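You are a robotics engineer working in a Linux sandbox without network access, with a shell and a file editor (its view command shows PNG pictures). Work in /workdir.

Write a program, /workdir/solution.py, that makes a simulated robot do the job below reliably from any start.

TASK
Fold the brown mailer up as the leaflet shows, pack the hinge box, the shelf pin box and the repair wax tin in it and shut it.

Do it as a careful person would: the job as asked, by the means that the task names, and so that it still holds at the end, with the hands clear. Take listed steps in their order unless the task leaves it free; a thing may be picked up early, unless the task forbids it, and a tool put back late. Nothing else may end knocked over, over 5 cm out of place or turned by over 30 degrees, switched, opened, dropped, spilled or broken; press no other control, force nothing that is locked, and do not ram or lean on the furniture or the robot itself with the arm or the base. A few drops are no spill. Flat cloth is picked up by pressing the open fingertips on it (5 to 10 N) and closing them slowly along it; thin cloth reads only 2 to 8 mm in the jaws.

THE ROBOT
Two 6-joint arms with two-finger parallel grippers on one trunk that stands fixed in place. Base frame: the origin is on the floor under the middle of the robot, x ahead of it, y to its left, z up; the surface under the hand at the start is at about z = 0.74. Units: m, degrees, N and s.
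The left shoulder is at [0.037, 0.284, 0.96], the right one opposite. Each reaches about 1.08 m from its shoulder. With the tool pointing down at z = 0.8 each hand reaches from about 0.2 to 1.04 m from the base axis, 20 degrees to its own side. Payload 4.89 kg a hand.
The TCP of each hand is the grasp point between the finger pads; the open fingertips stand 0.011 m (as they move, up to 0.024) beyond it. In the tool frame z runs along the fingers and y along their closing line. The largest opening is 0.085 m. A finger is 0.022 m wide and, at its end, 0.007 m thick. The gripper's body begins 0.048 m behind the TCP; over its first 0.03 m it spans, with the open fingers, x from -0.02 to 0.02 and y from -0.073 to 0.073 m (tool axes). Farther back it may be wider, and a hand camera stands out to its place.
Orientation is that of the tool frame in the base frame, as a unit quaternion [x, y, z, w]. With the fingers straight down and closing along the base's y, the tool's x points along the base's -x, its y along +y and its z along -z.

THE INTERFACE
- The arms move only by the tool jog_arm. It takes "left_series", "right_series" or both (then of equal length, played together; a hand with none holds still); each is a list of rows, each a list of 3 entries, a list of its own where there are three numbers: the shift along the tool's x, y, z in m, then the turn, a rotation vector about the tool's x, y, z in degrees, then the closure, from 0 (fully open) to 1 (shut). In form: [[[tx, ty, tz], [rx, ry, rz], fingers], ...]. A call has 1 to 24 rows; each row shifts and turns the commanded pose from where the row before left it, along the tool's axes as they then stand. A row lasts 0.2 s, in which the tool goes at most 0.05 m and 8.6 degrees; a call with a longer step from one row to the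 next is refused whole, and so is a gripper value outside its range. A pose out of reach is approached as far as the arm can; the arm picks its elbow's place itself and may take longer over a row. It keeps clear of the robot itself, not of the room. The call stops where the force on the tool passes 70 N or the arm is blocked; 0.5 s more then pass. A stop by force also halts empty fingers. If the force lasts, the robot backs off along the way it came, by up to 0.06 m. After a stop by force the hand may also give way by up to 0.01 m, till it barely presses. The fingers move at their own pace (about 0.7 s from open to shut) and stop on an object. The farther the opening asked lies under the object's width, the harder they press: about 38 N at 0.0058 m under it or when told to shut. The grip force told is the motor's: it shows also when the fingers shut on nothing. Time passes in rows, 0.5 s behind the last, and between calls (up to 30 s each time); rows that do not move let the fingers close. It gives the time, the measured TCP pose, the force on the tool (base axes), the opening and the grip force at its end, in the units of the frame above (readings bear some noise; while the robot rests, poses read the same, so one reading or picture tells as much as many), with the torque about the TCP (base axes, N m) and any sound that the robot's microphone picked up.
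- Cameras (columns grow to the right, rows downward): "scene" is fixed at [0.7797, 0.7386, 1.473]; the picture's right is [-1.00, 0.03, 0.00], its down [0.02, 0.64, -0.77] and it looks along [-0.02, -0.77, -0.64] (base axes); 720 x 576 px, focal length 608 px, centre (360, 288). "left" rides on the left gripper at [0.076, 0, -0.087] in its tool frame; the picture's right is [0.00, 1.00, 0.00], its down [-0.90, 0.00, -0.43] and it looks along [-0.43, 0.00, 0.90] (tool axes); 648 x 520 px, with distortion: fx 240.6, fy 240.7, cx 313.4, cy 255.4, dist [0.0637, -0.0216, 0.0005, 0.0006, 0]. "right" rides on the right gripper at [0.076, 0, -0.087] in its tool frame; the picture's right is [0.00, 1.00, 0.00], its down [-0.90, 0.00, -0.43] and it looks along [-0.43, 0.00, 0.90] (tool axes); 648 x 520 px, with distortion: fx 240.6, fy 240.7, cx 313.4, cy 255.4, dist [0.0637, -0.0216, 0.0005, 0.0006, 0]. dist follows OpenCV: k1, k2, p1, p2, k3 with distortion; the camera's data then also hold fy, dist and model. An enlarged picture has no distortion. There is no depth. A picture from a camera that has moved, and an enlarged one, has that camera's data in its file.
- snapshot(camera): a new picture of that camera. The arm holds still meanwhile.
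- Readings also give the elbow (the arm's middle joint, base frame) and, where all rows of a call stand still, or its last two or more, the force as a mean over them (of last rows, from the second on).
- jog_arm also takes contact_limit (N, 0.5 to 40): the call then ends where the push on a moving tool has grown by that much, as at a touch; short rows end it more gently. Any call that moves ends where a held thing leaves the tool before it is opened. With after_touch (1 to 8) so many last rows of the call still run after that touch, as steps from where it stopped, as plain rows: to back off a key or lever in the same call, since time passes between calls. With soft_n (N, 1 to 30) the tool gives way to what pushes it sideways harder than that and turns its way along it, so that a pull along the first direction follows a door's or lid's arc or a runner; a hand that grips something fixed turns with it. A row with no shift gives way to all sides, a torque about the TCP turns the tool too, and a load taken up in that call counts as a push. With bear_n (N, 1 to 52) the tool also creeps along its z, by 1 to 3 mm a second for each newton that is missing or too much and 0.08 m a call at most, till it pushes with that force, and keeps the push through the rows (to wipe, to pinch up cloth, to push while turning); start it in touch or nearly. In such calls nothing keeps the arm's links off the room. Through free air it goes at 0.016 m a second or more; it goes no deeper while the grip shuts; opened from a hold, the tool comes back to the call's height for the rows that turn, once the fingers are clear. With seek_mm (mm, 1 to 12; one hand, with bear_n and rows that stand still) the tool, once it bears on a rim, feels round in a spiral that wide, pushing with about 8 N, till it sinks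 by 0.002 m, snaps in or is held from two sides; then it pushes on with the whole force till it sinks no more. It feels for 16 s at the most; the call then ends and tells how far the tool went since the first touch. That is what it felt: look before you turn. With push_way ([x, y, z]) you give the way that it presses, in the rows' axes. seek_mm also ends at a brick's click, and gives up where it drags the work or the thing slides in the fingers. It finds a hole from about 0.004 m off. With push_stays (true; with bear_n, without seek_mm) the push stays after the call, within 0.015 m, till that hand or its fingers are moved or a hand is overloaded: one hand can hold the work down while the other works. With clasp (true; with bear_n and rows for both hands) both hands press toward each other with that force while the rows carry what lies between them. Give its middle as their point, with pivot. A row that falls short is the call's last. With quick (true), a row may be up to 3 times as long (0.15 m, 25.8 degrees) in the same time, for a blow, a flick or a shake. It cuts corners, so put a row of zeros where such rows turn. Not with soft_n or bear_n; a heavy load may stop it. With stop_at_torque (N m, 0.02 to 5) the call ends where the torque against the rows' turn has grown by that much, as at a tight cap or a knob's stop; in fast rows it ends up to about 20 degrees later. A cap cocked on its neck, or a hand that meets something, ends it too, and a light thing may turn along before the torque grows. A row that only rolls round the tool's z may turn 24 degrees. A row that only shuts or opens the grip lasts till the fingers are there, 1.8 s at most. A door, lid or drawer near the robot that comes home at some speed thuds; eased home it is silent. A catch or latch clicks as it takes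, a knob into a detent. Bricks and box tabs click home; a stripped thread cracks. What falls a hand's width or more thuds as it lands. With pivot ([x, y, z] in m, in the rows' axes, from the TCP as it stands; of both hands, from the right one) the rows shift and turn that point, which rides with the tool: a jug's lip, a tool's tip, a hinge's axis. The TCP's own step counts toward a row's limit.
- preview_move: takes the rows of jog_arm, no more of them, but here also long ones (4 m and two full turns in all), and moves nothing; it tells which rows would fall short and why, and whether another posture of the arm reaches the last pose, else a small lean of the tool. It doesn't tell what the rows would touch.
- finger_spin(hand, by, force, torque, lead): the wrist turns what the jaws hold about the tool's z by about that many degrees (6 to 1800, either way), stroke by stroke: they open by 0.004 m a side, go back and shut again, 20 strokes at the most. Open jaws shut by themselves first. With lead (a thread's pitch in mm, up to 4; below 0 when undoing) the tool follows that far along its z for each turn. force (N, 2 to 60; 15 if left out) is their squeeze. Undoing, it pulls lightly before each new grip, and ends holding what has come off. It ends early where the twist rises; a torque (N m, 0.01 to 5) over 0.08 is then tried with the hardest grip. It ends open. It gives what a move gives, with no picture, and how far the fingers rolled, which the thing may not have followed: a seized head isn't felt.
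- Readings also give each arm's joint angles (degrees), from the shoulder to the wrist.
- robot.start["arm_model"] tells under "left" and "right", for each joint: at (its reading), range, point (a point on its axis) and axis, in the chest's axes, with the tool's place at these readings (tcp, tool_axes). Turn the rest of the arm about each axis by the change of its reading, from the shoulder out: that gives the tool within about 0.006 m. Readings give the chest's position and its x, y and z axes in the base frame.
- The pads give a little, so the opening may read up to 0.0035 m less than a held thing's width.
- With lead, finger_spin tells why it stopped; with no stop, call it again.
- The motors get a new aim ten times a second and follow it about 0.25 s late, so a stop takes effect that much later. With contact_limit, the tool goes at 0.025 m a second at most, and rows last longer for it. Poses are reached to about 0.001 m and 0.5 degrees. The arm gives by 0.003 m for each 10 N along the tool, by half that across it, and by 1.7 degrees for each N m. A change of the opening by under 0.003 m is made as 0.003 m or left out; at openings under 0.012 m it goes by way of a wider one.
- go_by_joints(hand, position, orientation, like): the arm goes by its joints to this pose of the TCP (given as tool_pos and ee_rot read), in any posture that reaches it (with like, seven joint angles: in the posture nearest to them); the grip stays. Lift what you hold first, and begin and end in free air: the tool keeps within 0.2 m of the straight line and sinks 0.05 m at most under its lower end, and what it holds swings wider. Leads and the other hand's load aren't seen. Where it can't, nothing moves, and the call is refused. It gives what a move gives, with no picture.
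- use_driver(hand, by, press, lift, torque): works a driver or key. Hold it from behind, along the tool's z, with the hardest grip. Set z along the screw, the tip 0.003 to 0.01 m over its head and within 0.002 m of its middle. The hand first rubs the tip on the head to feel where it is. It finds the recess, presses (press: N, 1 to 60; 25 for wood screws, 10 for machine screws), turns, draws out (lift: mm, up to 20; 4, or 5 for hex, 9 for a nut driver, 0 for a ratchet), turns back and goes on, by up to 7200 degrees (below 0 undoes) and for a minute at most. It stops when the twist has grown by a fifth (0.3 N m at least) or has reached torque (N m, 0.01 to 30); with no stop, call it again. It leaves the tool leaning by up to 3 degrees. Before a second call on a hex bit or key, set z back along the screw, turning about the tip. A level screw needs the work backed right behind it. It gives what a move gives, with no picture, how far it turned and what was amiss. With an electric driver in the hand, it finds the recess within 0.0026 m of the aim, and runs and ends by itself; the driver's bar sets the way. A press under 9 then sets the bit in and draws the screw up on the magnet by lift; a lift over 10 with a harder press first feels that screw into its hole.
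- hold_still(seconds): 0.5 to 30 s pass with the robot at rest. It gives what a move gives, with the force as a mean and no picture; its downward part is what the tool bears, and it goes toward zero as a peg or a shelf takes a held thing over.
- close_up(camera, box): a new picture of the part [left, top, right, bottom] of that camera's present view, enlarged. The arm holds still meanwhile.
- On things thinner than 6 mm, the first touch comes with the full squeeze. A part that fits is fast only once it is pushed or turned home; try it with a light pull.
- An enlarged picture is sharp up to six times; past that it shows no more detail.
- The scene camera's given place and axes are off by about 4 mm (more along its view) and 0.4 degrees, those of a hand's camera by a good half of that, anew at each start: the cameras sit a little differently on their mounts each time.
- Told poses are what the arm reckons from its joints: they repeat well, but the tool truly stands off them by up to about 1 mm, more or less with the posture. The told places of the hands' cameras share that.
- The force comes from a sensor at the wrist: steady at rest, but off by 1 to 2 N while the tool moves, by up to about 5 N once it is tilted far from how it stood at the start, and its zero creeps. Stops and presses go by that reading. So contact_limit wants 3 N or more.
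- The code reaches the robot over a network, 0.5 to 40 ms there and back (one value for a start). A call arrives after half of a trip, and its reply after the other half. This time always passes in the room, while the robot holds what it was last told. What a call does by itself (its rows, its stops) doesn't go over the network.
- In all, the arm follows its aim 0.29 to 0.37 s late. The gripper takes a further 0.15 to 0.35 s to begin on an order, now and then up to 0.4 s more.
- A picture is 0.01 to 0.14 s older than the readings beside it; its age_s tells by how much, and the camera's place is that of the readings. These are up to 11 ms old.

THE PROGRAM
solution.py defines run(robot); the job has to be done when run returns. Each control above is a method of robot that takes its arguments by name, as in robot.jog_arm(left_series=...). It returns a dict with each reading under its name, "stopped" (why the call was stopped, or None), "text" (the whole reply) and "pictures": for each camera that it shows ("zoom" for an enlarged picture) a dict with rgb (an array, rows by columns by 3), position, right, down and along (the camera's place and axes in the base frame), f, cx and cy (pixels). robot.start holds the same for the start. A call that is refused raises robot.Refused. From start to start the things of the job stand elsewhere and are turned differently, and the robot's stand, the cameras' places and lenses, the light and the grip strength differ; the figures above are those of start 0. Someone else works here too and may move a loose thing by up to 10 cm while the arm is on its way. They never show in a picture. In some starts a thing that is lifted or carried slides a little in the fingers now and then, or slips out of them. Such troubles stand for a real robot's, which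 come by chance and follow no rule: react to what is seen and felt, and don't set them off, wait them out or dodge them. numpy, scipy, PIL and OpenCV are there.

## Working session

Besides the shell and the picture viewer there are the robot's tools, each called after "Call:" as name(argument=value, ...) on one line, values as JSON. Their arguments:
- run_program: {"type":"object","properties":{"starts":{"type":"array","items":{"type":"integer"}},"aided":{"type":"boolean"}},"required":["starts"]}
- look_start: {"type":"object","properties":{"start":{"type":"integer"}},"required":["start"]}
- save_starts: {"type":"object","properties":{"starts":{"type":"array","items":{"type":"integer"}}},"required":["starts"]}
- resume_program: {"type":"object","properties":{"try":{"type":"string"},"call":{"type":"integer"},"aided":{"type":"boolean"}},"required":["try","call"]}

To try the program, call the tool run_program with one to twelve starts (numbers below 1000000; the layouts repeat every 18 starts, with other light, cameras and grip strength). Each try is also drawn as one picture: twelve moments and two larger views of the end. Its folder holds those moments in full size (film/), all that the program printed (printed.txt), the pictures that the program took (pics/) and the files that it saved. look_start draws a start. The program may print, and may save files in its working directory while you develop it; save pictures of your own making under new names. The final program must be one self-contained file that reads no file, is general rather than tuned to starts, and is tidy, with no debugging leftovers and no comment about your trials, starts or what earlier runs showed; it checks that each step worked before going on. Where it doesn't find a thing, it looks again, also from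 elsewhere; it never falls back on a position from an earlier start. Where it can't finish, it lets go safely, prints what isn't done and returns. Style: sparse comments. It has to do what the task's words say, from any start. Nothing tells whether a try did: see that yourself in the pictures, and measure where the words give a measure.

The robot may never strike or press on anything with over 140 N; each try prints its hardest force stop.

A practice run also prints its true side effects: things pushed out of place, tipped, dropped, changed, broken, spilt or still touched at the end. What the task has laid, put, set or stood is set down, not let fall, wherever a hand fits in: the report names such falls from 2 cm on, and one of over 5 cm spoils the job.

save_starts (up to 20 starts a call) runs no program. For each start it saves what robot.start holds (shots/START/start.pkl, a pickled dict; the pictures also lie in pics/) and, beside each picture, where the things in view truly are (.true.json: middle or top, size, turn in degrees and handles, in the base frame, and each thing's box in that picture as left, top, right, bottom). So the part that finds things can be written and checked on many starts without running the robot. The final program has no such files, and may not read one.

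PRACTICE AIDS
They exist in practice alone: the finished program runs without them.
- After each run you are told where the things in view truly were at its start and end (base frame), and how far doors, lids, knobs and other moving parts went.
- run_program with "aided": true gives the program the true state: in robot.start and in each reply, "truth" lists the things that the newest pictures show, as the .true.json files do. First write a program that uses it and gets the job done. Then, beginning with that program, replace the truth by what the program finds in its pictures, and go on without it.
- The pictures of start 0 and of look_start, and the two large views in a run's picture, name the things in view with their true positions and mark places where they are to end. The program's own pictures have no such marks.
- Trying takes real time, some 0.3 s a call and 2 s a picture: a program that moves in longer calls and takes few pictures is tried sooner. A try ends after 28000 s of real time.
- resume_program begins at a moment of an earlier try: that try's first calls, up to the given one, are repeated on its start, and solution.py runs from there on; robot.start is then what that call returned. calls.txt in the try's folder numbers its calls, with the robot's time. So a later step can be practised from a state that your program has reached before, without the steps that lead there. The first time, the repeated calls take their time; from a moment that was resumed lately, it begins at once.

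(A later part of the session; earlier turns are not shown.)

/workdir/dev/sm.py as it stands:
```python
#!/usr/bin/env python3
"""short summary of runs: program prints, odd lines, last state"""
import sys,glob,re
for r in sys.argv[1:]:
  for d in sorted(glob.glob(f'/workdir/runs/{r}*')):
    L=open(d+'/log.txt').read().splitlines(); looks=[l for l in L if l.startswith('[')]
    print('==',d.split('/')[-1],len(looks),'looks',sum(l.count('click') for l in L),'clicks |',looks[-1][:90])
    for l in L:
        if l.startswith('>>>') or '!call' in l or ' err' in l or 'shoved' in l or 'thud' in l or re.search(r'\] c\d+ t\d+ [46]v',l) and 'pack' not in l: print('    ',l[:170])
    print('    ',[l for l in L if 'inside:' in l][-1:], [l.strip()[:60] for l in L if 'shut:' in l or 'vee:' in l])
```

Call:
run_program(starts=[1,2,4,7,10,12,13,15,17], aided=true)

```text
start 1: the program ran to its end; ended at 548 s after 235 calls; force stops 0; side effects: none; picture: runs/043_start1/film.png
truly, at the start (base frame, m): brown mailer middle [0.765, 0.059, 0.741], turned -98.0 degrees; hinge box middle [0.708, -0.312, 0.749], turned -159.0 degrees; brown mailer inside top [0.769, 0.058, 0.743], turned -98.0 degrees; shelf pin box middle [0.829, -0.246, 0.748], turned -110.0 degrees; repair wax tin middle [0.724, 0.41, 0.748], turned -106.0 degrees; brown mailer left front ear middle [0.696, 0.183, 0.741], turned to -0.0 degrees (shut 90.0, open 0.0); brown mailer front wall middle [0.679, 0.071, 0.741], turned to 0.0 degrees (shut 90.0, open 0.0); brown mailer left outer wall middle [0.783, 0.184, 0.741], turned to -0.0 degrees (shut 90.0, open 0.0); brown mailer left wall top middle [0.788, 0.221, 0.741], turned to 0.0 degrees (shut 90.0, open 0.0); brown mailer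 right inner wall middle [0.737, -0.14, 0.741], turned to 0.0 degrees (shut 90.0, open 0.0); brown mailer left inner wall middle [0.793, 0.257, 0.741], turned to 0.0 degrees (shut 90.0, open 0.0); brown mailer right wall top middle [0.742, -0.104, 0.741], turned to 0.0 degrees (shut 90.0, open 0.0); brown mailer right front ear middle [0.664, -0.042, 0.741], turned to -0.0 degrees (shut 90.0, open 0.0); brown mailer right outer wall middle [0.747, -0.067, 0.741], turned to -0.0 degrees (shut 90.0, open 0.0); brown mailer left back ear middle [0.866, 0.159, 0.741], turned to 0.0 degrees (shut 90.0, open 0.0); brown mailer right back ear middle [0.834, -0.066, 0.741], turned to 0.0 degrees (shut 90.0, open 0.0)
truly, at the end (base frame, m): brown mailer right wall top middle [0.693, -0.032, 0.809], turned to 86.2 degrees (shut 90.0, open 0.0); brown mailer left wall top middle [0.692, 0.148, 0.809], turned to 87.2 degrees (shut 90.0, open 0.0); brown mailer left outer wall middle [0.692, 0.152, 0.775], turned to 89.6 degrees (shut 90.0, open 0.0); brown mailer right outer wall middle [0.693, -0.035, 0.775], turned to 89.6 degrees (shut 90.0, open 0.0); brown mailer left lid wing middle [0.694, 0.14, 0.782], turned to 90.4 degrees (shut 90.0, open 0.0); brown mailer right lid wing middle [0.694, -0.024, 0.782], turned to 90.6 degrees (shut 90.0, open 0.0); brown mailer right inner wall middle [0.693, -0.028, 0.776], turned to 93.2 degrees (shut 90.0, open 0.0); brown mailer left inner wall middle [0.692, 0.144, 0.776], turned to 92.2 degrees (shut 90.0, open 0.0); brown mailer lid middle [0.693, 0.058, 0.807], turned to 90.6 degrees (shut 90.0, open 0.0); brown mailer tuck flap middle [0.641, 0.058, 0.775], turned to 89.0 degrees (shut 90.0, open 0.0); brown mailer front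 wall middle [0.638, 0.058, 0.775], turned to 89.3 degrees (shut 90.0, open 0.0); brown mailer back wall middle [0.746, 0.058, 0.775], turned to 91.0 degrees (shut 90.0, open 0.0)
truly, parts that move: brown mailer left front ear turns from 90 (shut) to 0 (open) degrees: -0 at the start, -71.9 to 161 on the way, 89.5 at the end; brown mailer front wall turns from 90 (shut) to 0 (open) degrees: 0 at the start, -1.7 to 159.2 on the way, 89.3 at the end; brown mailer left outer wall turns from 90 (shut) to 0 (open) degrees: -0 at the start, -0 to 90.4 on the way, 89.6 at the end; brown mailer left wall top turns from 90 (shut) to 0 (open) degrees: 0 at the start, -0.1 to 99 on the way, 87.2 at the end; brown mailer right inner wall turns from 90 (shut) to 0 (open) degrees: 0 at the start, 0 to 108.9 on the way, 93.2 at the end; brown mailer left inner wall turns from 90 (shut) to 0 (open) degrees: 0 at the start, 0 to 109 on the way, 92.2 at the end; brown mailer right wall top turns from 90 (shut) to 0 (open) degrees: 0 at the start, -0.1 to 99 on the way, 86.2 at the end; brown mailer right front ear turns from 90 (shut) to 0 (open) degrees: -0 at the start, -71.9 to 153.3 on the way, 89.5 at the end
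The mailer is folded, packed and shut.

start 2: the program ran to its end; ended at 554 s after 235 calls; force stops 0; side effects: none; picture: runs/043_start2/film.png
truly, at the start (base frame, m): brown mailer middle [0.748, -0.052, 0.741], turned -65.0 degrees; hinge box middle [0.771, -0.334, 0.749], turned -112.0 degrees; brown mailer inside top [0.751, -0.05, 0.743], turned -65.0 degrees; shelf pin box middle [0.884, -0.322, 0.748], turned -120.0 degrees; repair wax tin middle [0.782, 0.356, 0.748], turned -122.0 degrees; brown mailer left inner wall middle [0.663, 0.13, 0.741], turned to 0.0 degrees (shut 90.0, open 0.0); brown mailer left front ear middle [0.622, 0.015, 0.741], turned to -0.0 degrees (shut 90.0, open 0.0); brown mailer left wall top middle [0.679, 0.097, 0.741], turned to -0.0 degrees (shut 90.0, open 0.0); brown mailer right front ear middle [0.718, -0.191, 0.741], turned to -0.0 degrees (shut 90.0, open 0.0); brown mailer left outer wall middle [0.694, 0.064, 0.741], turned to -0.0 degrees (shut 90.0, open 0.0); brown mailer right inner wall middle [0.832, -0.233, 0.741], turned to 0.0 degrees (shut 90.0, open 0.0); brown mailer right wall top middle [0.817, -0.2, 0.741], turned to 0.0 degrees (shut 90.0, open 0.0); brown mailer left back ear middle [0.778, 0.088, 0.741], turned to 0.0 degrees (shut 90.0, open 0.0); brown mailer front wall middle [0.669, -0.088, 0.741], turned to 0.0 degrees (shut 90.0, open 0.0); brown mailer right outer wall middle [0.801, -0.167, 0.741], turned to -0.0 degrees (shut 90.0, open 0.0); brown mailer back wall middle [0.827, -0.015, 0.741], turned to -0.0 degrees (shut 90.0, open 0.0)
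truly, at the end (base frame, m): brown mailer left wall top middle [0.713, 0.063, 0.809], turned to 81.9 degrees (shut 90.0, open 0.0); brown mailer right wall top middle [0.713, -0.117, 0.809], turned to 88.1 degrees (shut 90.0, open 0.0); brown mailer left outer wall middle [0.713, 0.067, 0.775], turned to 89.6 degrees (shut 90.0, open 0.0); brown mailer right outer wall middle [0.713, -0.12, 0.775], turned to 89.6 degrees (shut 90.0, open 0.0); brown mailer left lid wing middle [0.714, 0.055, 0.783], turned to 91.1 degrees (shut 90.0, open 0.0); brown mailer right lid wing middle [0.714, -0.108, 0.783], turned to 90.9 degrees (shut 90.0, open 0.0); brown mailer left inner wall middle [0.713, 0.06, 0.777], turned to 97.4 degrees (shut 90.0, open 0.0); brown mailer right inner wall middle [0.713, -0.113, 0.776], turned to 91.3 degrees (shut 90.0, open 0.0); brown mailer lid middle [0.713, -0.027, 0.807], turned to 90.2 degrees (shut 90.0, open 0.0); brown mailer tuck flap middle [0.661, -0.027, 0.776], turned to 89.5 degrees (shut 90.0, open 0.0); brown mailer front wall middle [0.658, -0.027, 0.775], turned to 89.3 degrees (shut 90.0, open 0.0); brown mailer back wall middle [0.766, -0.027, 0.775], turned to 91.1 degrees (shut 90.0, open 0.0)
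truly, parts that move: brown mailer left inner wall turns from 90 (shut) to 0 (open) degrees: 0 at the start, 0 to 99.7 on the way, 97.4 at the end; brown mailer left front ear turns from 90 (shut) to 0 (open) degrees: -0 at the start, -72.4 to 157.5 on the way, 89.5 at the end; brown mailer left wall top turns from 90 (shut) to 0 (open) degrees: -0 at the start, -0.1 to 98.9 on the way, 81.9 at the end; brown mailer right front ear turns from 90 (shut) to 0 (open) degrees: -0 at the start, -72.4 to 156.3 on the way, 89.5 at the end; brown mailer left outer wall turns from 90 (shut) to 0 (open) degrees: -0 at the start, -0 to 90.4 on the way, 89.6 at the end; brown mailer right inner wall turns from 90 (shut) to 0 (open) degrees: 0 at the start, 0 to 100.2 on the way, 91.3 at the end; brown mailer right wall top turns from 90 (shut) to 0 (open) degrees: 0 at the start, -0.1 to 98.3 on the way, 88.1 at the end; brown mailer left back ear turns from 90 (shut) to 0 (open) degrees: 0 at the start, -69.5 to 149.9 on the way, 89.5 at the end
The mailer is folded, packed and shut.

start 4: the program ran to its end; ended at 616 s after 259 calls; force stops 0; side effects: none; picture: runs/043_start4/film.png
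truly, at the start (base frame, m): brown mailer middle [0.761, 0.145, 0.741], turned -124.0 degrees; hinge box middle [0.75, -0.184, 0.749], turned 131.0 degrees; brown mailer inside top [0.765, 0.143, 0.743], turned -124.0 degrees; shelf pin box middle [0.864, -0.168, 0.748], turned -58.0 degrees; repair wax tin middle [0.785, 0.487, 0.748], turned -115.0 degrees; brown mailer front wall middle [0.689, 0.194, 0.741], turned to 0.0 degrees (shut 90.0, open 0.0); brown mailer left front ear middle [0.753, 0.287, 0.741], turned to -0.0 degrees (shut 90.0, open 0.0); brown mailer right front ear middle [0.626, 0.098, 0.741], turned to -0.0 degrees (shut 90.0, open 0.0); brown mailer right inner wall middle [0.65, -0.021, 0.741], turned to 0.0 degrees (shut 90.0, open 0.0); brown mailer right wall top middle [0.67, 0.009, 0.741], turned to 0.0 degrees (shut 90.0, open 0.0); brown mailer left outer wall middle [0.832, 0.25, 0.741], turned to -0.0 degrees (shut 90.0, open 0.0); brown mailer right outer wall middle [0.691, 0.039, 0.741], turned to -0.0 degrees (shut 90.0, open 0.0); brown mailer left wall top middle [0.853, 0.281, 0.741], turned to 0.0 degrees (shut 90.0, open 0.0); brown mailer left inner wall middle [0.873, 0.311, 0.741], turned to 0.0 degrees (shut 90.0, open 0.0); brown mailer right back ear middle [0.769, 0.002, 0.741], turned to 0.0 degrees (shut 90.0, open 0.0); brown mailer back wall middle [0.834, 0.096, 0.741], turned to -0.0 degrees (shut 90.0, open 0.0)
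truly, at the end (base frame, m): brown mailer left wall top middle [0.713, 0.187, 0.808], turned to 92.0 degrees (shut 90.0, open 0.0); brown mailer right wall top middle [0.712, 0.007, 0.809], turned to 81.5 degrees (shut 90.0, open 0.0); brown mailer left outer wall middle [0.713, 0.191, 0.775], turned to 89.6 degrees (shut 90.0, open 0.0); brown mailer right outer wall middle [0.712, 0.004, 0.775], turned to 89.6 degrees (shut 90.0, open 0.0); brown mailer left lid wing middle [0.714, 0.179, 0.782], turned to 90.1 degrees (shut 90.0, open 0.0); brown mailer right lid wing middle [0.714, 0.015, 0.782], turned to 89.9 degrees (shut 90.0, open 0.0); brown mailer left inner wall middle [0.713, 0.183, 0.775], turned to 87.4 degrees (shut 90.0, open 0.0); brown mailer right inner wall middle [0.712, 0.011, 0.777], turned to 97.8 degrees (shut 90.0, open 0.0); brown mailer lid middle [0.713, 0.097, 0.806], turned to 91.3 degrees (shut 90.0, open 0.0); brown mailer front wall middle [0.658, 0.097, 0.775], turned to 89.3 degrees (shut 90.0, open 0.0); brown mailer tuck flap middle [0.661, 0.097, 0.774], turned to 88.3 degrees (shut 90.0, open 0.0); brown mailer back wall middle [0.766, 0.097, 0.775], turned to 91.1 degrees (shut 90.0, open 0.0)
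truly, parts that move: brown mailer front wall turns from 90 (shut) to 0 (open) degrees: 0 at the start, -1.5 to 159.1 on the way, 89.3 at the end; brown mailer left front ear turns from 90 (shut) to 0 (open) degrees: -0 at the start, -71.8 to 159.6 on the way, 89.5 at the end; brown mailer right front ear turns from 90 (shut) to 0 (open) degrees: -0 at the start, -71.8 to 153.7 on the way, 89.5 at the end; brown mailer right inner wall turns from 90 (shut) to 0 (open) degrees: 0 at the start, 0 to 108.6 on the way, 97.8 at the end; brown mailer right wall top turns from 90 (shut) to 0 (open) degrees: 0 at the start, 0 to 99.1 on the way, 81.5 at the end; brown mailer left outer wall turns from 90 (shut) to 0 (open) degrees: -0 at the start, -0 to 90.4 on the way, 89.6 at the end; brown mailer right outer wall turns from 90 (shut) to 0 (open) degrees: -0 at the start, -0 to 90.4 on the way, 89.6 at the end; brown mailer left wall top turns from 90 (shut) to 0 (open) degrees: 0 at the start, -0.1 to 99 on the way, 92 at the end
Trying to pack the three things: the fingers missed the hinge box.
The mailer is folded, packed and shut.

start 7: the program ran to its end; ended at 552 s after 236 calls; force stops 0; side effects: none; picture: runs/043_start7/film.png
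truly, at the start (base frame, m): brown mailer middle [0.767, 0.144, 0.741], turned -121.0 degrees; hinge box middle [0.675, -0.21, 0.749], turned 158.0 degrees; brown mailer inside top [0.771, 0.142, 0.743], turned -121.0 degrees; shelf pin box middle [0.803, -0.228, 0.748], turned -110.0 degrees; repair wax tin middle [0.781, 0.414, 0.748], turned -76.0 degrees; brown mailer front wall middle [0.693, 0.189, 0.741], turned to 0.0 degrees (shut 90.0, open 0.0); brown mailer left front ear middle [0.753, 0.286, 0.741], turned to -0.0 degrees (shut 90.0, open 0.0); brown mailer right front ear middle [0.635, 0.091, 0.741], turned to -0.0 degrees (shut 90.0, open 0.0); brown mailer right inner wall middle [0.664, -0.027, 0.741], turned to 0.0 degrees (shut 90.0, open 0.0); brown mailer left outer wall middle [0.833, 0.252, 0.741], turned to -0.0 degrees (shut 90.0, open 0.0); brown mailer left wall top middle [0.852, 0.284, 0.741], turned to 0.0 degrees (shut 90.0, open 0.0); brown mailer right wall top middle [0.683, 0.004, 0.741], turned to 0.0 degrees (shut 90.0, open 0.0); brown mailer left inner wall middle [0.871, 0.315, 0.741], turned to 0.0 degrees (shut 90.0, open 0.0); brown mailer right outer wall middle [0.702, 0.035, 0.741], turned to -0.0 degrees (shut 90.0, open 0.0); brown mailer back wall middle [0.842, 0.098, 0.741], turned to -0.0 degrees (shut 90.0, open 0.0); brown mailer left back ear middle [0.9, 0.197, 0.741], turned to 0.0 degrees (shut 90.0, open 0.0)
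truly, at the end (base frame, m): brown mailer left wall top middle [0.693, 0.179, 0.808], turned to 90.5 degrees (shut 90.0, open 0.0); brown mailer right wall top middle [0.694, -0.002, 0.809], turned to 83.7 degrees (shut 90.0, open 0.0); brown mailer left outer wall middle [0.693, 0.182, 0.775], turned to 89.6 degrees (shut 90.0, open 0.0); brown mailer right outer wall middle [0.694, -0.005, 0.775], turned to 89.6 degrees (shut 90.0, open 0.0); brown mailer left lid wing middle [0.694, 0.17, 0.782], turned to 90.0 degrees (shut 90.0, open 0.0); brown mailer right lid wing middle [0.695, 0.007, 0.782], turned to 90.9 degrees (shut 90.0, open 0.0); brown mailer right inner wall middle [0.694, 0.002, 0.776], turned to 95.7 degrees (shut 90.0, open 0.0); brown mailer left inner wall middle [0.693, 0.175, 0.776], turned to 88.9 degrees (shut 90.0, open 0.0); brown mailer lid middle [0.693, 0.088, 0.807], turned to 91.0 degrees (shut 90.0, open 0.0); brown mailer tuck flap middle [0.642, 0.088, 0.775], turned to 88.6 degrees (shut 90.0, open 0.0); brown mailer front wall middle [0.639, 0.088, 0.775], turned to 89.3 degrees (shut 90.0, open 0.0); brown mailer back wall middle [0.746, 0.089, 0.775], turned to 91.1 degrees (shut 90.0, open 0.0)
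truly, parts that move: brown mailer front wall turns from 90 (shut) to 0 (open) degrees: 0 at the start, -1.7 to 159.2 on the way, 89.3 at the end; brown mailer left front ear turns from 90 (shut) to 0 (open) degrees: -0 at the start, -71.7 to 160.8 on the way, 89.5 at the end; brown mailer right front ear turns from 90 (shut) to 0 (open) degrees: -0 at the start, -71.7 to 155.3 on the way, 89.5 at the end; brown mailer right inner wall turns from 90 (shut) to 0 (open) degrees: 0 at the start, 0 to 109.7 on the way, 95.7 at the end; brown mailer left outer wall turns from 90 (shut) to 0 (open) degrees: -0 at the start, -0 to 90.4 on the way, 89.6 at the end; brown mailer left wall top turns from 90 (shut) to 0 (open) degrees: 0 at the start, -0.1 to 99.1 on the way, 90.5 at the end; brown mailer right wall top turns from 90 (shut) to 0 (open) degrees: 0 at the start, -0.1 to 99.2 on the way, 83.7 at the end; brown mailer left inner wall turns from 90 (shut) to 0 (open) degrees: 0 at the start, 0 to 99.8 on the way, 88.9 at the end
The mailer is folded, packed and shut.

start 10: the program ran to its end; ended at 589 s after 249 calls; force stops 0; side effects: none; picture: runs/043_start10/film.png
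truly, at the start (base frame, m): brown mailer middle [0.75, 0.065, 0.741], turned -101.0 degrees; hinge box middle [0.73, -0.24, 0.749], turned -95.0 degrees; brown mailer inside top [0.754, 0.064, 0.743], turned -101.0 degrees; shelf pin box middle [0.885, -0.269, 0.748], turned -71.0 degrees; repair wax tin middle [0.769, 0.367, 0.748], turned -94.0 degrees; brown mailer left front ear middle [0.686, 0.192, 0.741], turned to -0.0 degrees (shut 90.0, open 0.0); brown mailer right inner wall middle [0.714, -0.132, 0.741], turned to 0.0 degrees (shut 90.0, open 0.0); brown mailer left inner wall middle [0.787, 0.261, 0.741], turned to 0.0 degrees (shut 90.0, open 0.0); brown mailer left wall top middle [0.78, 0.226, 0.741], turned to 0.0 degrees (shut 90.0, open 0.0); brown mailer right wall top middle [0.72, -0.096, 0.741], turned to 0.0 degrees (shut 90.0, open 0.0); brown mailer left outer wall middle [0.773, 0.19, 0.741], turned to -0.0 degrees (shut 90.0, open 0.0); brown mailer right front ear middle [0.645, -0.031, 0.741], turned to -0.0 degrees (shut 90.0, open 0.0); brown mailer right outer wall middle [0.727, -0.06, 0.741], turned to -0.0 degrees (shut 90.0, open 0.0); brown mailer front wall middle [0.664, 0.081, 0.741], turned to 0.0 degrees (shut 90.0, open 0.0); brown mailer right back ear middle [0.814, -0.063, 0.741], turned to 0.0 degrees (shut 90.0, open 0.0); brown mailer left back ear middle [0.856, 0.161, 0.741], turned to 0.0 degrees (shut 90.0, open 0.0)
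truly, at the end (base frame, m): brown mailer left wall top middle [0.708, 0.154, 0.809], turned to 87.8 degrees (shut 90.0, open 0.0); brown mailer right wall top middle [0.711, -0.026, 0.809], turned to 85.6 degrees (shut 90.0, open 0.0); brown mailer left outer wall middle [0.708, 0.158, 0.775], turned to 89.6 degrees (shut 90.0, open 0.0); brown mailer right outer wall middle [0.712, -0.029, 0.775], turned to 89.6 degrees (shut 90.0, open 0.0); brown mailer left lid wing middle [0.709, 0.146, 0.782], turned to 89.1 degrees (shut 90.0, open 0.0); brown mailer right lid wing middle [0.712, -0.017, 0.782], turned to 92.2 degrees (shut 90.0, open 0.0); brown mailer left inner wall middle [0.708, 0.15, 0.776], turned to 91.6 degrees (shut 90.0, open 0.0); brown mailer right inner wall middle [0.711, -0.022, 0.776], turned to 93.8 degrees (shut 90.0, open 0.0); brown mailer lid middle [0.71, 0.064, 0.807], turned to 90.4 degrees (shut 90.0, open 0.0); brown mailer tuck flap middle [0.658, 0.063, 0.776], turned to 89.2 degrees (shut 90.0, open 0.0); brown mailer front wall middle [0.655, 0.063, 0.775], turned to 89.3 degrees (shut 90.0, open 0.0); brown mailer back wall middle [0.763, 0.065, 0.775], turned to 91.0 degrees (shut 90.0, open 0.0)
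truly, parts that move: brown mailer left front ear turns from 90 (shut) to 0 (open) degrees: -0 at the start, -74 to 160.4 on the way, 89.5 at the end; brown mailer right inner wall turns from 90 (shut) to 0 (open) degrees: 0 at the start, 0 to 109.7 on the way, 93.8 at the end; brown mailer left inner wall turns from 90 (shut) to 0 (open) degrees: 0 at the start, 0 to 104.1 on the way, 91.6 at the end; brown mailer left wall top turns from 90 (shut) to 0 (open) degrees: 0 at the start, -0.1 to 99.1 on the way, 87.8 at the end; brown mailer right wall top turns from 90 (shut) to 0 (open) degrees: 0 at the start, -0.1 to 99.1 on the way, 85.6 at the end; brown mailer left outer wall turns from 90 (shut) to 0 (open) degrees: -0 at the start, -0 to 90.4 on the way, 89.6 at the end; brown mailer right front ear turns from 90 (shut) to 0 (open) degrees: -0 at the start, -74 to 155.7 on the way, 89.5 at the end; brown mailer right outer wall turns from 90 (shut) to 0 (open) degrees: -0 at the start, -0 to 90.4 on the way, 89.6 at the end
Trying to pack the three things: the fingers missed the hinge box.
The mailer is folded, packed and shut.

start 12: the program ran to its end; ended at 566 s after 243 calls; force stops 0; side effects: none; picture: runs/043_start12/film.png
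truly, at the start (base frame, m): brown mailer middle [0.761, -0.034, 0.741], turned -113.0 degrees; hinge box middle [0.72, -0.329, 0.749], turned 80.0 degrees; brown mailer inside top [0.765, -0.035, 0.743], turned -113.0 degrees; shelf pin box middle [0.801, -0.32, 0.748], turned -103.0 degrees; repair wax tin middle [0.784, 0.372, 0.748], turned -115.0 degrees; brown mailer left front ear middle [0.727, 0.105, 0.741], turned to -0.0 degrees (shut 90.0, open 0.0); brown mailer right inner wall middle [0.683, -0.218, 0.741], turned to 0.0 degrees (shut 90.0, open 0.0); brown mailer front wall middle [0.681, 0.0, 0.741], turned to 0.0 degrees (shut 90.0, open 0.0); brown mailer right wall top middle [0.698, -0.184, 0.741], turned to 0.0 degrees (shut 90.0, open 0.0); brown mailer right outer wall middle [0.712, -0.15, 0.741], turned to -0.0 degrees (shut 90.0, open 0.0); brown mailer left outer wall middle [0.811, 0.083, 0.741], turned to -0.0 degrees (shut 90.0, open 0.0); brown mailer left wall top middle [0.825, 0.117, 0.741], turned to 0.0 degrees (shut 90.0, open 0.0); brown mailer left inner wall middle [0.84, 0.151, 0.741], turned to 0.0 degrees (shut 90.0, open 0.0); brown mailer right back ear middle [0.796, -0.172, 0.741], turned to 0.0 degrees (shut 90.0, open 0.0); brown mailer right front ear middle [0.638, -0.105, 0.741], turned to -0.0 degrees (shut 90.0, open 0.0); brown mailer right lid wing middle [0.879, -0.2, 0.741], turned to 0.0 degrees (shut 90.0, open 0.0)
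truly, at the end (base frame, m): brown mailer left wall top middle [0.691, 0.088, 0.809], turned to 86.8 degrees (shut 90.0, open 0.0); brown mailer right wall top middle [0.694, -0.093, 0.809], turned to 85.8 degrees (shut 90.0, open 0.0); brown mailer left outer wall middle [0.691, 0.091, 0.775], turned to 89.6 degrees (shut 90.0, open 0.0); brown mailer right outer wall middle [0.694, -0.096, 0.775], turned to 89.6 degrees (shut 90.0, open 0.0); brown mailer right lid wing middle [0.695, -0.085, 0.782], turned to 89.1 degrees (shut 90.0, open 0.0); brown mailer left lid wing middle [0.693, 0.078, 0.782], turned to 92.6 degrees (shut 90.0, open 0.0); brown mailer left inner wall middle [0.691, 0.084, 0.776], turned to 92.6 degrees (shut 90.0, open 0.0); brown mailer right inner wall middle [0.694, -0.089, 0.776], turned to 93.6 degrees (shut 90.0, open 0.0); brown mailer lid middle [0.693, -0.003, 0.807], turned to 91.1 degrees (shut 90.0, open 0.0); brown mailer tuck flap middle [0.641, -0.003, 0.775], turned to 88.5 degrees (shut 90.0, open 0.0); brown mailer front wall middle [0.638, -0.004, 0.775], turned to 89.4 degrees (shut 90.0, open 0.0); brown mailer back wall middle [0.746, -0.002, 0.775], turned to 91.0 degrees (shut 90.0, open 0.0)
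truly, parts that move: brown mailer left front ear turns from 90 (shut) to 0 (open) degrees: -0 at the start, -73.3 to 162.9 on the way, 89.5 at the end; brown mailer right inner wall turns from 90 (shut) to 0 (open) degrees: 0 at the start, 0 to 103.6 on the way, 93.6 at the end; brown mailer front wall turns from 90 (shut) to 0 (open) degrees: 0 at the start, -1.4 to 159.6 on the way, 89.4 at the end; brown mailer right wall top turns from 90 (shut) to 0 (open) degrees: 0 at the start, -0.1 to 99.1 on the way, 85.8 at the end; brown mailer right outer wall turns from 90 (shut) to 0 (open) degrees: -0 at the start, -0 to 90.4 on the way, 89.6 at the end; brown mailer left outer wall turns from 90 (shut) to 0 (open) degrees: -0 at the start, -0 to 90.4 on the way, 89.6 at the end; brown mailer left wall top turns from 90 (shut) to 0 (open) degrees: 0 at the start, -0.1 to 99.1 on the way, 86.8 at the end; brown mailer left inner wall turns from 90 (shut) to 0 (open) degrees: 0 at the start, 0 to 108.9 on the way, 92.6 at the end
The mailer is folded, packed and shut.

start 13: the program ran to its end; ended at 577 s after 245 calls; force stops 0; side effects: none; picture: runs/043_start13/film.png
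truly, at the start (base frame, m): brown mailer middle [0.763, -0.03, 0.741], turned -125.0 degrees; hinge box middle [0.715, -0.341, 0.749], turned -145.0 degrees; brown mailer inside top [0.767, -0.032, 0.743], turned -125.0 degrees; shelf pin box middle [0.816, -0.347, 0.748], turned -78.0 degrees; repair wax tin middle [0.757, 0.265, 0.748], turned -56.0 degrees; brown mailer left front ear middle [0.759, 0.113, 0.741], turned to -0.0 degrees (shut 90.0, open 0.0); brown mailer front wall middle [0.692, 0.021, 0.741], turned to 0.0 degrees (shut 90.0, open 0.0); brown mailer left outer wall middle [0.837, 0.073, 0.741], turned to -0.0 degrees (shut 90.0, open 0.0); brown mailer left wall top middle [0.858, 0.103, 0.741], turned to 0.0 degrees (shut 90.0, open 0.0); brown mailer left inner wall middle [0.88, 0.133, 0.741], turned to 0.0 degrees (shut 90.0, open 0.0); brown mailer right inner wall middle [0.647, -0.193, 0.741], turned to 0.0 degrees (shut 90.0, open 0.0); brown mailer right front ear middle [0.627, -0.073, 0.741], turned to -0.0 degrees (shut 90.0, open 0.0); brown mailer right wall top middle [0.668, -0.163, 0.741], turned to 0.0 degrees (shut 90.0, open 0.0); brown mailer right back ear middle [0.767, -0.173, 0.741], turned to 0.0 degrees (shut 90.0, open 0.0); brown mailer right lid wing middle [0.843, -0.218, 0.741], turned to 0.0 degrees (shut 90.0, open 0.0); brown mailer right outer wall middle [0.69, -0.133, 0.741], turned to -0.0 degrees (shut 90.0, open 0.0)
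truly, at the end (base frame, m): brown mailer left wall top middle [0.692, 0.074, 0.809], turned to 85.4 degrees (shut 90.0, open 0.0); brown mailer right wall top middle [0.693, -0.107, 0.809], turned to 88.8 degrees (shut 90.0, open 0.0); brown mailer left outer wall middle [0.692, 0.077, 0.775], turned to 89.6 degrees (shut 90.0, open 0.0); brown mailer right outer wall middle [0.693, -0.11, 0.775], turned to 89.6 degrees (shut 90.0, open 0.0); brown mailer left lid wing middle [0.693, 0.065, 0.783], turned to 90.7 degrees (shut 90.0, open 0.0); brown mailer right lid wing middle [0.694, -0.098, 0.783], turned to 90.8 degrees (shut 90.0, open 0.0); brown mailer left inner wall middle [0.692, 0.07, 0.776], turned to 94.0 degrees (shut 90.0, open 0.0); brown mailer right inner wall middle [0.693, -0.103, 0.776], turned to 90.6 degrees (shut 90.0, open 0.0); brown mailer lid middle [0.692, -0.016, 0.807], turned to 90.2 degrees (shut 90.0, open 0.0); brown mailer tuck flap middle [0.641, -0.017, 0.776], turned to 89.5 degrees (shut 90.0, open 0.0); brown mailer front wall middle [0.638, -0.017, 0.775], turned to 89.2 degrees (shut 90.0, open 0.0); brown mailer back wall middle [0.745, -0.016, 0.775], turned to 91.1 degrees (shut 90.0, open 0.0)
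truly, parts that move: brown mailer left front ear turns from 90 (shut) to 0 (open) degrees: -0 at the start, -73.6 to 160.4 on the way, 89.5 at the end; brown mailer front wall turns from 90 (shut) to 0 (open) degrees: 0 at the start, -1.6 to 159.7 on the way, 89.2 at the end; brown mailer left outer wall turns from 90 (shut) to 0 (open) degrees: -0 at the start, -0 to 90.4 on the way, 89.6 at the end; brown mailer left wall top turns from 90 (shut) to 0 (open) degrees: 0 at the start, -0.1 to 99 on the way, 85.4 at the end; brown mailer left inner wall turns from 90 (shut) to 0 (open) degrees: 0 at the start, 0 to 99.5 on the way, 94 at the end; brown mailer right inner wall turns from 90 (shut) to 0 (open) degrees: 0 at the start, 0 to 100.6 on the way, 90.6 at the end; brown mailer right front ear turns from 90 (shut) to 0 (open) degrees: -0 at the start, -73.6 to 155.9 on the way, 89.5 at the end; brown mailer right wall top turns from 90 (shut) to 0 (open) degrees: 0 at the start, -0.1 to 99.1 on the way, 88.8 at the end
The mailer is folded, packed and shut.

start 15: the program ran to its end; ended at 558 s after 238 calls; force stops 0; side effects: none; picture: runs/043_start15/film.png
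truly, at the start (base frame, m): brown mailer middle [0.745, 0.177, 0.741], turned -86.0 degrees; hinge box middle [0.71, -0.186, 0.749], turned 33.0 degrees; brown mailer inside top [0.749, 0.177, 0.743], turned -86.0 degrees; shelf pin box middle [0.847, -0.217, 0.748], turned -115.0 degrees; repair wax tin middle [0.744, 0.463, 0.748], turned -105.0 degrees; brown mailer left front ear middle [0.652, 0.285, 0.741], turned to -0.0 degrees (shut 90.0, open 0.0); brown mailer left inner wall middle [0.732, 0.377, 0.741], turned to 0.0 degrees (shut 90.0, open 0.0); brown mailer left wall top middle [0.735, 0.341, 0.741], turned to 0.0 degrees (shut 90.0, open 0.0); brown mailer left outer wall middle [0.737, 0.304, 0.741], turned to -0.0 degrees (shut 90.0, open 0.0); brown mailer front wall middle [0.658, 0.172, 0.741], turned to 0.0 degrees (shut 90.0, open 0.0); brown mailer left back ear middle [0.824, 0.296, 0.741], turned to 0.0 degrees (shut 90.0, open 0.0); brown mailer right inner wall middle [0.758, -0.023, 0.741], turned to 0.0 degrees (shut 90.0, open 0.0); brown mailer right front ear middle [0.666, 0.058, 0.741], turned to -0.0 degrees (shut 90.0, open 0.0); brown mailer right wall top middle [0.755, 0.014, 0.741], turned to 0.0 degrees (shut 90.0, open 0.0); brown mailer back wall middle [0.832, 0.183, 0.741], turned to -0.0 degrees (shut 90.0, open 0.0); brown mailer right outer wall middle [0.753, 0.05, 0.741], turned to -0.0 degrees (shut 90.0, open 0.0)
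truly, at the end (base frame, m): brown mailer right wall top middle [0.69, -0.02, 0.809], turned to 86.7 degrees (shut 90.0, open 0.0); brown mailer left wall top middle [0.689, 0.16, 0.809], turned to 87.0 degrees (shut 90.0, open 0.0); brown mailer right outer wall middle [0.69, -0.024, 0.775], turned to 89.6 degrees (shut 90.0, open 0.0); brown mailer left outer wall middle [0.689, 0.163, 0.775], turned to 89.6 degrees (shut 90.0, open 0.0); brown mailer right lid wing middle [0.691, -0.013, 0.782], turned to 89.1 degrees (shut 90.0, open 0.0); brown mailer left lid wing middle [0.69, 0.152, 0.782], turned to 89.9 degrees (shut 90.0, open 0.0); brown mailer right inner wall middle [0.69, -0.017, 0.776], turned to 92.7 degrees (shut 90.0, open 0.0); brown mailer left inner wall middle [0.689, 0.156, 0.776], turned to 92.4 degrees (shut 90.0, open 0.0); brown mailer lid middle [0.689, 0.07, 0.807], turned to 90.9 degrees (shut 90.0, open 0.0); brown mailer tuck flap middle [0.638, 0.069, 0.775], turned to 88.7 degrees (shut 90.0, open 0.0); brown mailer front wall middle [0.635, 0.069, 0.775], turned to 89.3 degrees (shut 90.0, open 0.0); brown mailer back wall middle [0.743, 0.07, 0.775], turned to 91.1 degrees (shut 90.0, open 0.0)
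truly, parts that move: brown mailer left front ear turns from 90 (shut) to 0 (open) degrees: -0 at the start, -73.1 to 161.5 on the way, 89.5 at the end; brown mailer left inner wall turns from 90 (shut) to 0 (open) degrees: 0 at the start, 0 to 109.4 on the way, 92.4 at the end; brown mailer left wall top turns from 90 (shut) to 0 (open) degrees: 0 at the start, -0.1 to 99.2 on the way, 87 at the end; brown mailer left outer wall turns from 90 (shut) to 0 (open) degrees: -0 at the start, -0 to 90.4 on the way, 89.6 at the end; brown mailer front wall turns from 90 (shut) to 0 (open) degrees: 0 at the start, -1.5 to 159.6 on the way, 89.3 at the end; brown mailer left back ear turns from 90 (shut) to 0 (open) degrees: 0 at the start, -71.3 to 148.9 on the way, 89.5 at the end; brown mailer right inner wall turns from 90 (shut) to 0 (open) degrees: 0 at the start, 0 to 99.8 on the way, 92.7 at the end; brown mailer right front ear turns from 90 (shut) to 0 (open) degrees: -0 at the start, -73.1 to 158.9 on the way, 89.5 at the end
The mailer is folded, packed and shut.

start 17: the program ran to its end; ended at 594 s after 251 calls; force stops 0; side effects: none; picture: runs/043_start17/film.png
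truly, at the start (base frame, m): brown mailer middle [0.752, 0.131, 0.741], turned -105.0 degrees; hinge box middle [0.722, -0.279, 0.749], turned -173.0 degrees; brown mailer inside top [0.756, 0.13, 0.743], turned -105.0 degrees; shelf pin box middle [0.852, -0.197, 0.748], turned -90.0 degrees; repair wax tin middle [0.719, 0.46, 0.748], turned -86.0 degrees; brown mailer right inner wall middle [0.699, -0.062, 0.741], turned to 0.0 degrees (shut 90.0, open 0.0); brown mailer right wall top middle [0.709, -0.027, 0.741], turned to 0.0 degrees (shut 90.0, open 0.0); brown mailer left front ear middle [0.699, 0.263, 0.741], turned to -0.0 degrees (shut 90.0, open 0.0); brown mailer right outer wall middle [0.718, 0.008, 0.741], turned to -0.0 degrees (shut 90.0, open 0.0); brown mailer front wall middle [0.668, 0.154, 0.741], turned to 0.0 degrees (shut 90.0, open 0.0); brown mailer right back ear middle [0.805, -0.002, 0.741], turned to 0.0 degrees (shut 90.0, open 0.0); brown mailer left wall top middle [0.796, 0.289, 0.741], turned to 0.0 degrees (shut 90.0, open 0.0); brown mailer left inner wall middle [0.805, 0.324, 0.741], turned to 0.0 degrees (shut 90.0, open 0.0); brown mailer left outer wall middle [0.786, 0.253, 0.741], turned to -0.0 degrees (shut 90.0, open 0.0); brown mailer right front ear middle [0.639, 0.044, 0.741], turned to -0.0 degrees (shut 90.0, open 0.0); brown mailer right lid wing middle [0.891, -0.018, 0.741], turned to 0.0 degrees (shut 90.0, open 0.0)
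truly, at the end (base frame, m): brown mailer left wall top middle [0.691, 0.158, 0.809], turned to 85.6 degrees (shut 90.0, open 0.0); brown mailer right wall top middle [0.692, -0.023, 0.809], turned to 85.1 degrees (shut 90.0, open 0.0); brown mailer left outer wall middle [0.691, 0.161, 0.775], turned to 89.6 degrees (shut 90.0, open 0.0); brown mailer right outer wall middle [0.692, -0.026, 0.775], turned to 89.6 degrees (shut 90.0, open 0.0); brown mailer left lid wing middle [0.692, 0.15, 0.782], turned to 89.1 degrees (shut 90.0, open 0.0); brown mailer right lid wing middle [0.693, -0.014, 0.782], turned to 91.3 degrees (shut 90.0, open 0.0); brown mailer left inner wall middle [0.691, 0.154, 0.776], turned to 93.8 degrees (shut 90.0, open 0.0); brown mailer right inner wall middle [0.692, -0.019, 0.776], turned to 94.3 degrees (shut 90.0, open 0.0); brown mailer lid middle [0.692, 0.068, 0.807], turned to 90.2 degrees (shut 90.0, open 0.0); brown mailer tuck flap middle [0.64, 0.067, 0.776], turned to 89.4 degrees (shut 90.0, open 0.0); brown mailer front wall middle [0.637, 0.067, 0.775], turned to 89.2 degrees (shut 90.0, open 0.0); brown mailer back wall middle [0.745, 0.068, 0.775], turned to 91.1 degrees (shut 90.0, open 0.0)
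truly, parts that move: brown mailer right inner wall turns from 90 (shut) to 0 (open) degrees: 0 at the start, 0 to 108.7 on the way, 94.3 at the end; brown mailer right wall top turns from 90 (shut) to 0 (open) degrees: 0 at the start, -0.1 to 99.1 on the way, 85.1 at the end; brown mailer left front ear turns from 90 (shut) to 0 (open) degrees: -0 at the start, -73.6 to 160.7 on the way, 89.5 at the end; brown mailer right outer wall turns from 90 (shut) to 0 (open) degrees: -0 at the start, -0 to 90.4 on the way, 89.6 at the end; brown mailer front wall turns from 90 (shut) to 0 (open) degrees: 0 at the start, -1.5 to 159.7 on the way, 89.2 at the end; brown mailer right back ear turns from 90 (shut) to 0 (open) degrees: 0 at the start, -70.1 to 153.9 on the way, 89.5 at the end; brown mailer left wall top turns from 90 (shut) to 0 (open) degrees: 0 at the start, -0.1 to 99 on the way, 85.6 at the end; brown mailer left inner wall turns from 90 (shut) to 0 (open) degrees: 0 at the start, 0 to 108.2 on the way, 93.8 at the end
Trying to pack the three things: the fingers missed the shelf pin box.
The mailer is folded, packed and shut.
```

```bash
cd /workdir/dev; ./sm.py 043 | cut -c1-260; grep -h "tabs:\|pinched:" /workdir/runs/043_start{2,4,7}/log.txt | cut -c1-200
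```

```text
== 043_start1 18 looks 4 clicks | [17] c235 t548 M(692,57,0.0) lid=95 T=75 shut the lid
     >>> The mailer is folded, packed and shut.
     ['   inside: hin(4,51,0|2) rep(22,-49,1|1) she(-12,-5,1|6)'] ['vee: Lw=90 lid=45 Rw=91 T=124 lF[-3  1  5] lw26.0/2N rF[-3  ', 'shut: lid=91 T=89']
== 043_start10 19 looks 4 clicks | [18] c249 t589 M(708,63,1.2) lid=92 T=75 shut the lid
     >>> Trying to pack the three things: the fingers missed the hinge box.
     >>> The mailer is folded, packed and shut.
     ['   inside: hin(6,54,0|3) rep(18,-51,-13|1) she(-15,-2,-0|5)'] ['vee: Lw=89 lid=45 Rw=92 T=121 lF[-2 -1  3] lw26.9/2N', 'shut: lid=90 T=89']
== 043_start12 19 looks 4 clicks | [18] c243 t566 M(691,-3,0.7) lid=102 T=75 shut the lid
     >>> The mailer is folded, packed and shut.
     ['   inside: hin(4,53,-2|1) rep(23,-48,-89|0) she(-14,-4,0|5)'] ['vee: Lw=93 lid=42 Rw=89 T=126 lw28.5/5N rF[-6  0 20]', 'shut: lid=91 T=88 rF[-5  0 20]']
== 043_start13 19 looks 4 clicks | [18] c245 t577 M(691,-17,0.2) lid=94 T=75 shut the lid
     >>> The mailer is folded, packed and shut.
     ['   inside: hin(4,52,-1|1) rep(22,-48,-89|1) she(-10,-4,0|4)'] ['vee: Lw=91 lid=45 Rw=91 T=123 lF[-3  2  4] lw25.9/2N', 'shut: lid=90 T=89 lF[1 1 3] rF[ 0 -1 19]']
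== 043_start15 18 looks 4 clicks | [17] c238 t558 M(687,70,0.4) lid=104 T=75 shut the lid
     >>> The mailer is folded, packed and shut.
     ['   inside: hin(3,53,0|3) rep(21,-49,1|3) she(-11,-4,0|4)'] ['vee: Lw=90 lid=46 Rw=88 T=121 lF[-2  0  3] lw25.9/2N rF[-2  ', 'shut: lid=91 T=89 rF[-2  2 20]']
== 043_start17 19 looks 4 clicks | [18] c251 t594 M(688,67,0.4) err[-4.  -1.   0.4] lid=93 T=75 shut the lid
     >>> Trying to pack the three things: the fingers missed the shelf pin box.
     [18] c251 t594 M(688,67,0.4) err[-4.  -1.   0.4] lid=93 T=75 shut the lid
     >>> The mailer is folded, packed and shut.
     ['   inside: hin(2,53,0|2) rep(22,-49,50|1) she(-11,-3,-0|5)'] ['vee: Lw=88 lid=45 Rw=91 T=120 lF[-3  0  6] lw28.3/4N rF[-5  ', 'shut: lid=90 T=89 lF[2 0 3] lw64.8/1N']
== 043_start2 18 looks 4 clicks | [17] c235 t554 M(713,-26,0.0) lid=95 T=75 shut the lid
     >>> The mailer is folded, packed and shut.
     ['   inside: hin(6,54,-1|3) rep(20,-49,-0|1) she(-11,-4,-0|6)'] ['vee: Lw=91 lid=44 Rw=91 T=125 lF[-4  2  4] lw25.6/2N rF[-4  ', 'shut: lid=90 T=89 lF[-2 -1  2] rF[-4  1 20]']
== 043_start4 19 looks 4 clicks | [18] c259 t616 M(711,96,-1.2) err[-1.3 -1.5 -1.2] lid=93 T=75 shut the lid
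     >>> Trying to pack the three things: the fingers missed the hinge box.
        shoved: hin[  27 -246    9] y130 t0 rF[-1  4  4]
     [18] c259 t616 M(711,96,-1.2) err[-1.3 -1.5 -1.2] lid=93 T=75 shut the lid
     >>> The mailer is folded, packed and shut.
     ['   inside: hin(4,51,-1|3) rep(22,-51,12|4) she(-9,-5,-1|5)'] ['vee: Lw=90 lid=45 Rw=90 T=122 hin[ 3 51 12] y0 t0 lF[-2  1  ', 'shut: lid=91 T=88 rF[-2  1 20]']
== 043_start7 18 looks 4 clicks | [17] c236 t552 M(691,87,-0.2) lid=99 T=75 shut the lid
     >>> The mailer is folded, packed and shut.
     ['   inside: hin(5,50,-0|3) rep(20,-52,15|4) she(-12,-5,-0|5)'] ['vee: Lw=90 lid=45 Rw=91 T=122 lF[-2 -2  4] lw26.7/2N', 'shut: lid=91 T=89']
   pinched: d[-4 -1  0] Li=99 Lt=81 Ri=100 Rt=81 lw9.6/31N rw9.9/28N
   tabs: Ri=92 Rt=88 lF[-4  0 14] rF[ 0  1 15]
   pinched: d[-3  1  0] Li=109 Lt=71 Ri=109 Rt=72 lF[ 0 -2  4] lw9.5/20N rF[1 3 5] rw9.5/21N
   tabs: Li=87 Lt=93 Ri=98 Rt=81 lF[-4  0 17] rF[-2  0 13]
   pinched: d[-3  2  0] Li=100 Lt=81 Ri=108 Rt=72 lw9.9/22N rF[0 2 7] rw9.6/26N
   tabs: Li=89 Lt=91 Ri=96 Rt=83 lF[-3  0 15] rF[-2  1 16]
```

View /workdir/runs/043_start4/film.png

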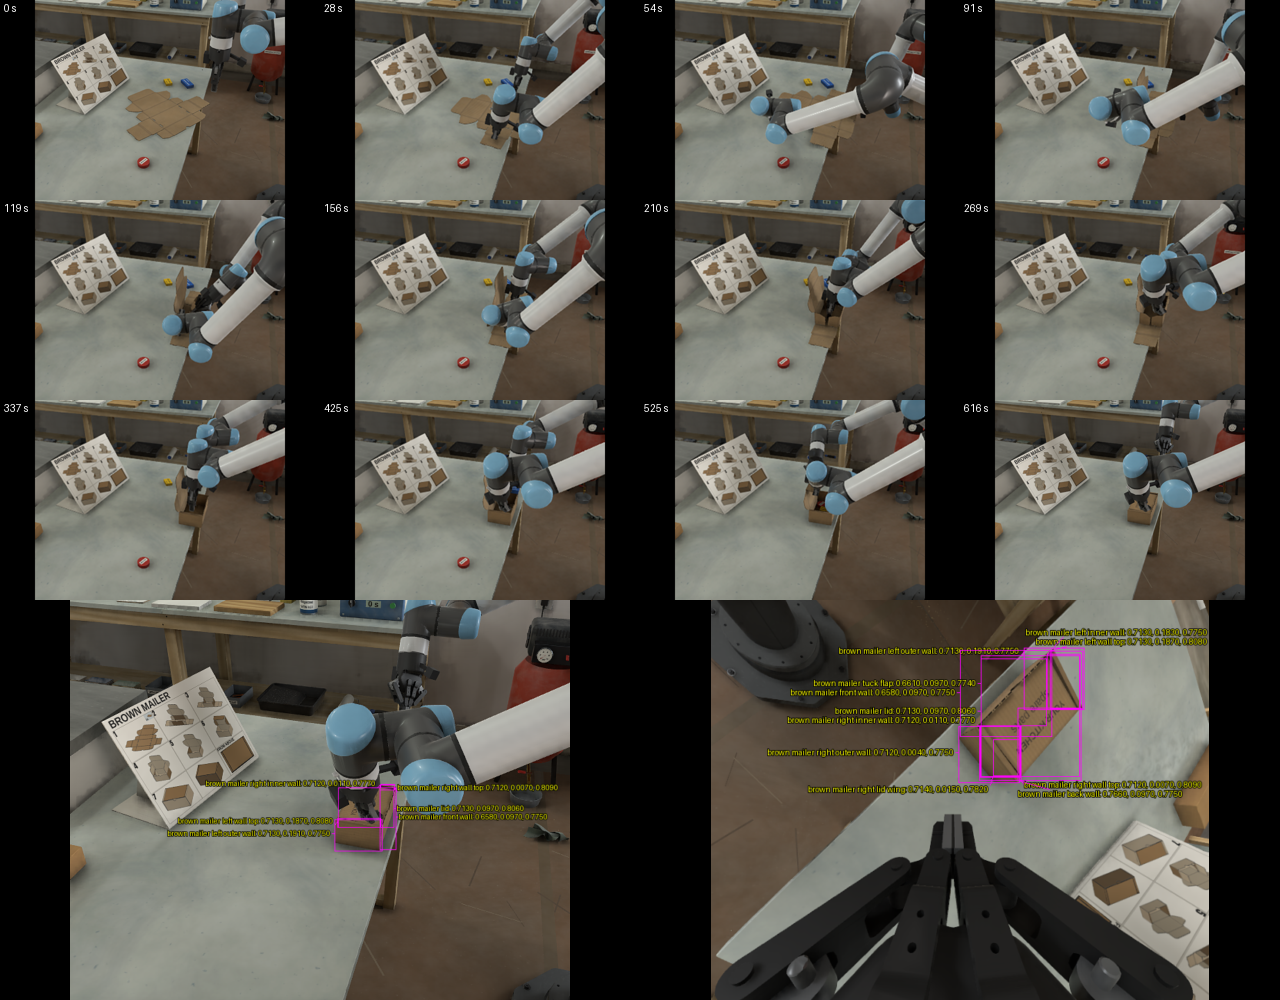

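```bash
cd /workdir/runs; for s in 4 10 17; do echo == $s; grep -n -B3 -A8 "missed" 043_start$s/log.txt | cut -c1-170; done; grep -h "pinched:\|tabs:" 043_start{1,10,12,13,15,17}/log.txt | cut -c1-100
```

```text
== 4
17-   tabs: Li=87 Lt=93 Ri=98 Rt=81 lF[-4  0 17] rF[-2  0 13]
18-[11] c140 t360 M(711,98,-0.3) set the box in from th
19-   gripped: hin[  26 -187    9] y130 t0
20:>>> Trying to pack the three things: the fingers missed the hinge box.
21-   inside: 
22-[12] c155 t390 4v M(711,98,-0.3) pack the three things
23-   shoved: hin[  27 -246    9] y130 t0 rF[-1  4  4]
24-   gripped: rw41.4/6N
25-   in hand 1 hin: 0.9 true 1.7 dz4.1 t0
26-   in hand 2 hin: 1.6 true 1.4 dz4.5 t0
27-   carried: hin[-20  23 116] y0 t0 rw41.4/5N
28-   lowered: hin[ 3 48 21] y0 t24 rw41.4/5N
== 10
17-   tabs: Li=92 Lt=87 Ri=95 Rt=85 lF[-2  0 13] rF[-2 -1 16]
18-[11] c140 t361 M(710,67,0.3) set the box in from th
19-   gripped: hin[ -15 -389    9] y-95 t0
20:>>> Trying to pack the three things: the fingers missed the hinge box.
21-   inside: 
22-[12] c154 t388 4v M(710,66,0.4) pack the three things
23-   gripped: rw41.6/7N
24-   in hand 1 hin: 1.0 true -0.5 dz3.6 t0
25-   in hand 2 hin: 1.0 true 0.0 dz4.2 t0
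26-   carried: hin[-18  24 115] y-180 t0 rw41.6/7N
27-   lowered: hin[ 6 47 20] y-180 t24 rw41.6/7N
28-   inside: hin(6,52,0|3)
== 17
31-   inside: hin(2,53,0|3) rep(22,-50,55|1)
32-[13] c178 t426 6v M(690,68,0.3) pack the three things
33-   gripped: she[  89 -244    8] y-86 t0
34:>>> Trying to pack the three things: the fingers missed the shelf pin box.
35-   inside: hin(2,53,-1|3) rep(22,-50,53|2)
36-[14] c192 t452 4v M(691,68,0.3) pack the three things
37-   gripped: rw37.9/6N
38-   in hand 5 she: 1.1 true 1.1 dz2.9 t0
39-   in hand 6 she: 1.5 true 1.0 dz2.3 t0
40-   carried: she[-35  -2 113] y-180 t0 rw37.9/6N
41-   lowered: she[-11  -4  12] y-180 t0 rw37.9/6N
42-   inside: hin(2,53,0|2) rep(22,-49,50|1) she(-11,-3,-0|5)
   pinched: Li=108 Lt=72 Ri=109 Rt=72 lF[ 0 -1  5] lw9.7/22N rF[1 3 7] rw9.7/20N
   tabs: Li=93 Lt=88 Ri=94 Rt=86 lF[-2  0 16] rF[-3  1 18]
   pinched: d[-3 -1  0] Li=101 Lt=79 Ri=108 Rt=72 lF[-1  1  3] lw9.7/27N rF[ 0 -3  5] rw9.7/34N
   tabs: Li=92 Lt=87 Ri=95 Rt=85 lF[-2  0 13] rF[-2 -1 16]
   pinched: Li=107 Lt=73 Ri=100 Rt=80 lF[-1 -2  6] lw9.6/30N rw9.6/30N
   tabs: Li=93 Lt=88 Ri=94 Rt=86 lF[-3  0 15] rF[-3  0 17]
   pinched: d[-4  1  0] Li=99 Lt=82 Ri=100 Ro=90 Rt=81 lw10.1/32N rF[0 2 2] rw9.6/34N
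   tabs: Li=94 Ri=91 Rt=90 lF[-3  0 17] rF[-4  1 16]
   pinched: Li=99 Lt=81 Ri=100 Rt=81 lF[ 2 -1  4] lw9.5/32N rw9.5/25N
   tabs: Li=92 Lt=88 Ri=93 Rt=86 lF[-2  0 17] rF[ 0  1 14]
   pinched: Li=104 Lt=76 Ri=106 Rt=74 lF[-2 -1  6] lw9.6/20N rF[-3  0 10] rw9.6/22N
   tabs: Li=94 Lt=85 Ri=95 Rt=85 lF[-2  0 15] rF[-5  1 14]
```

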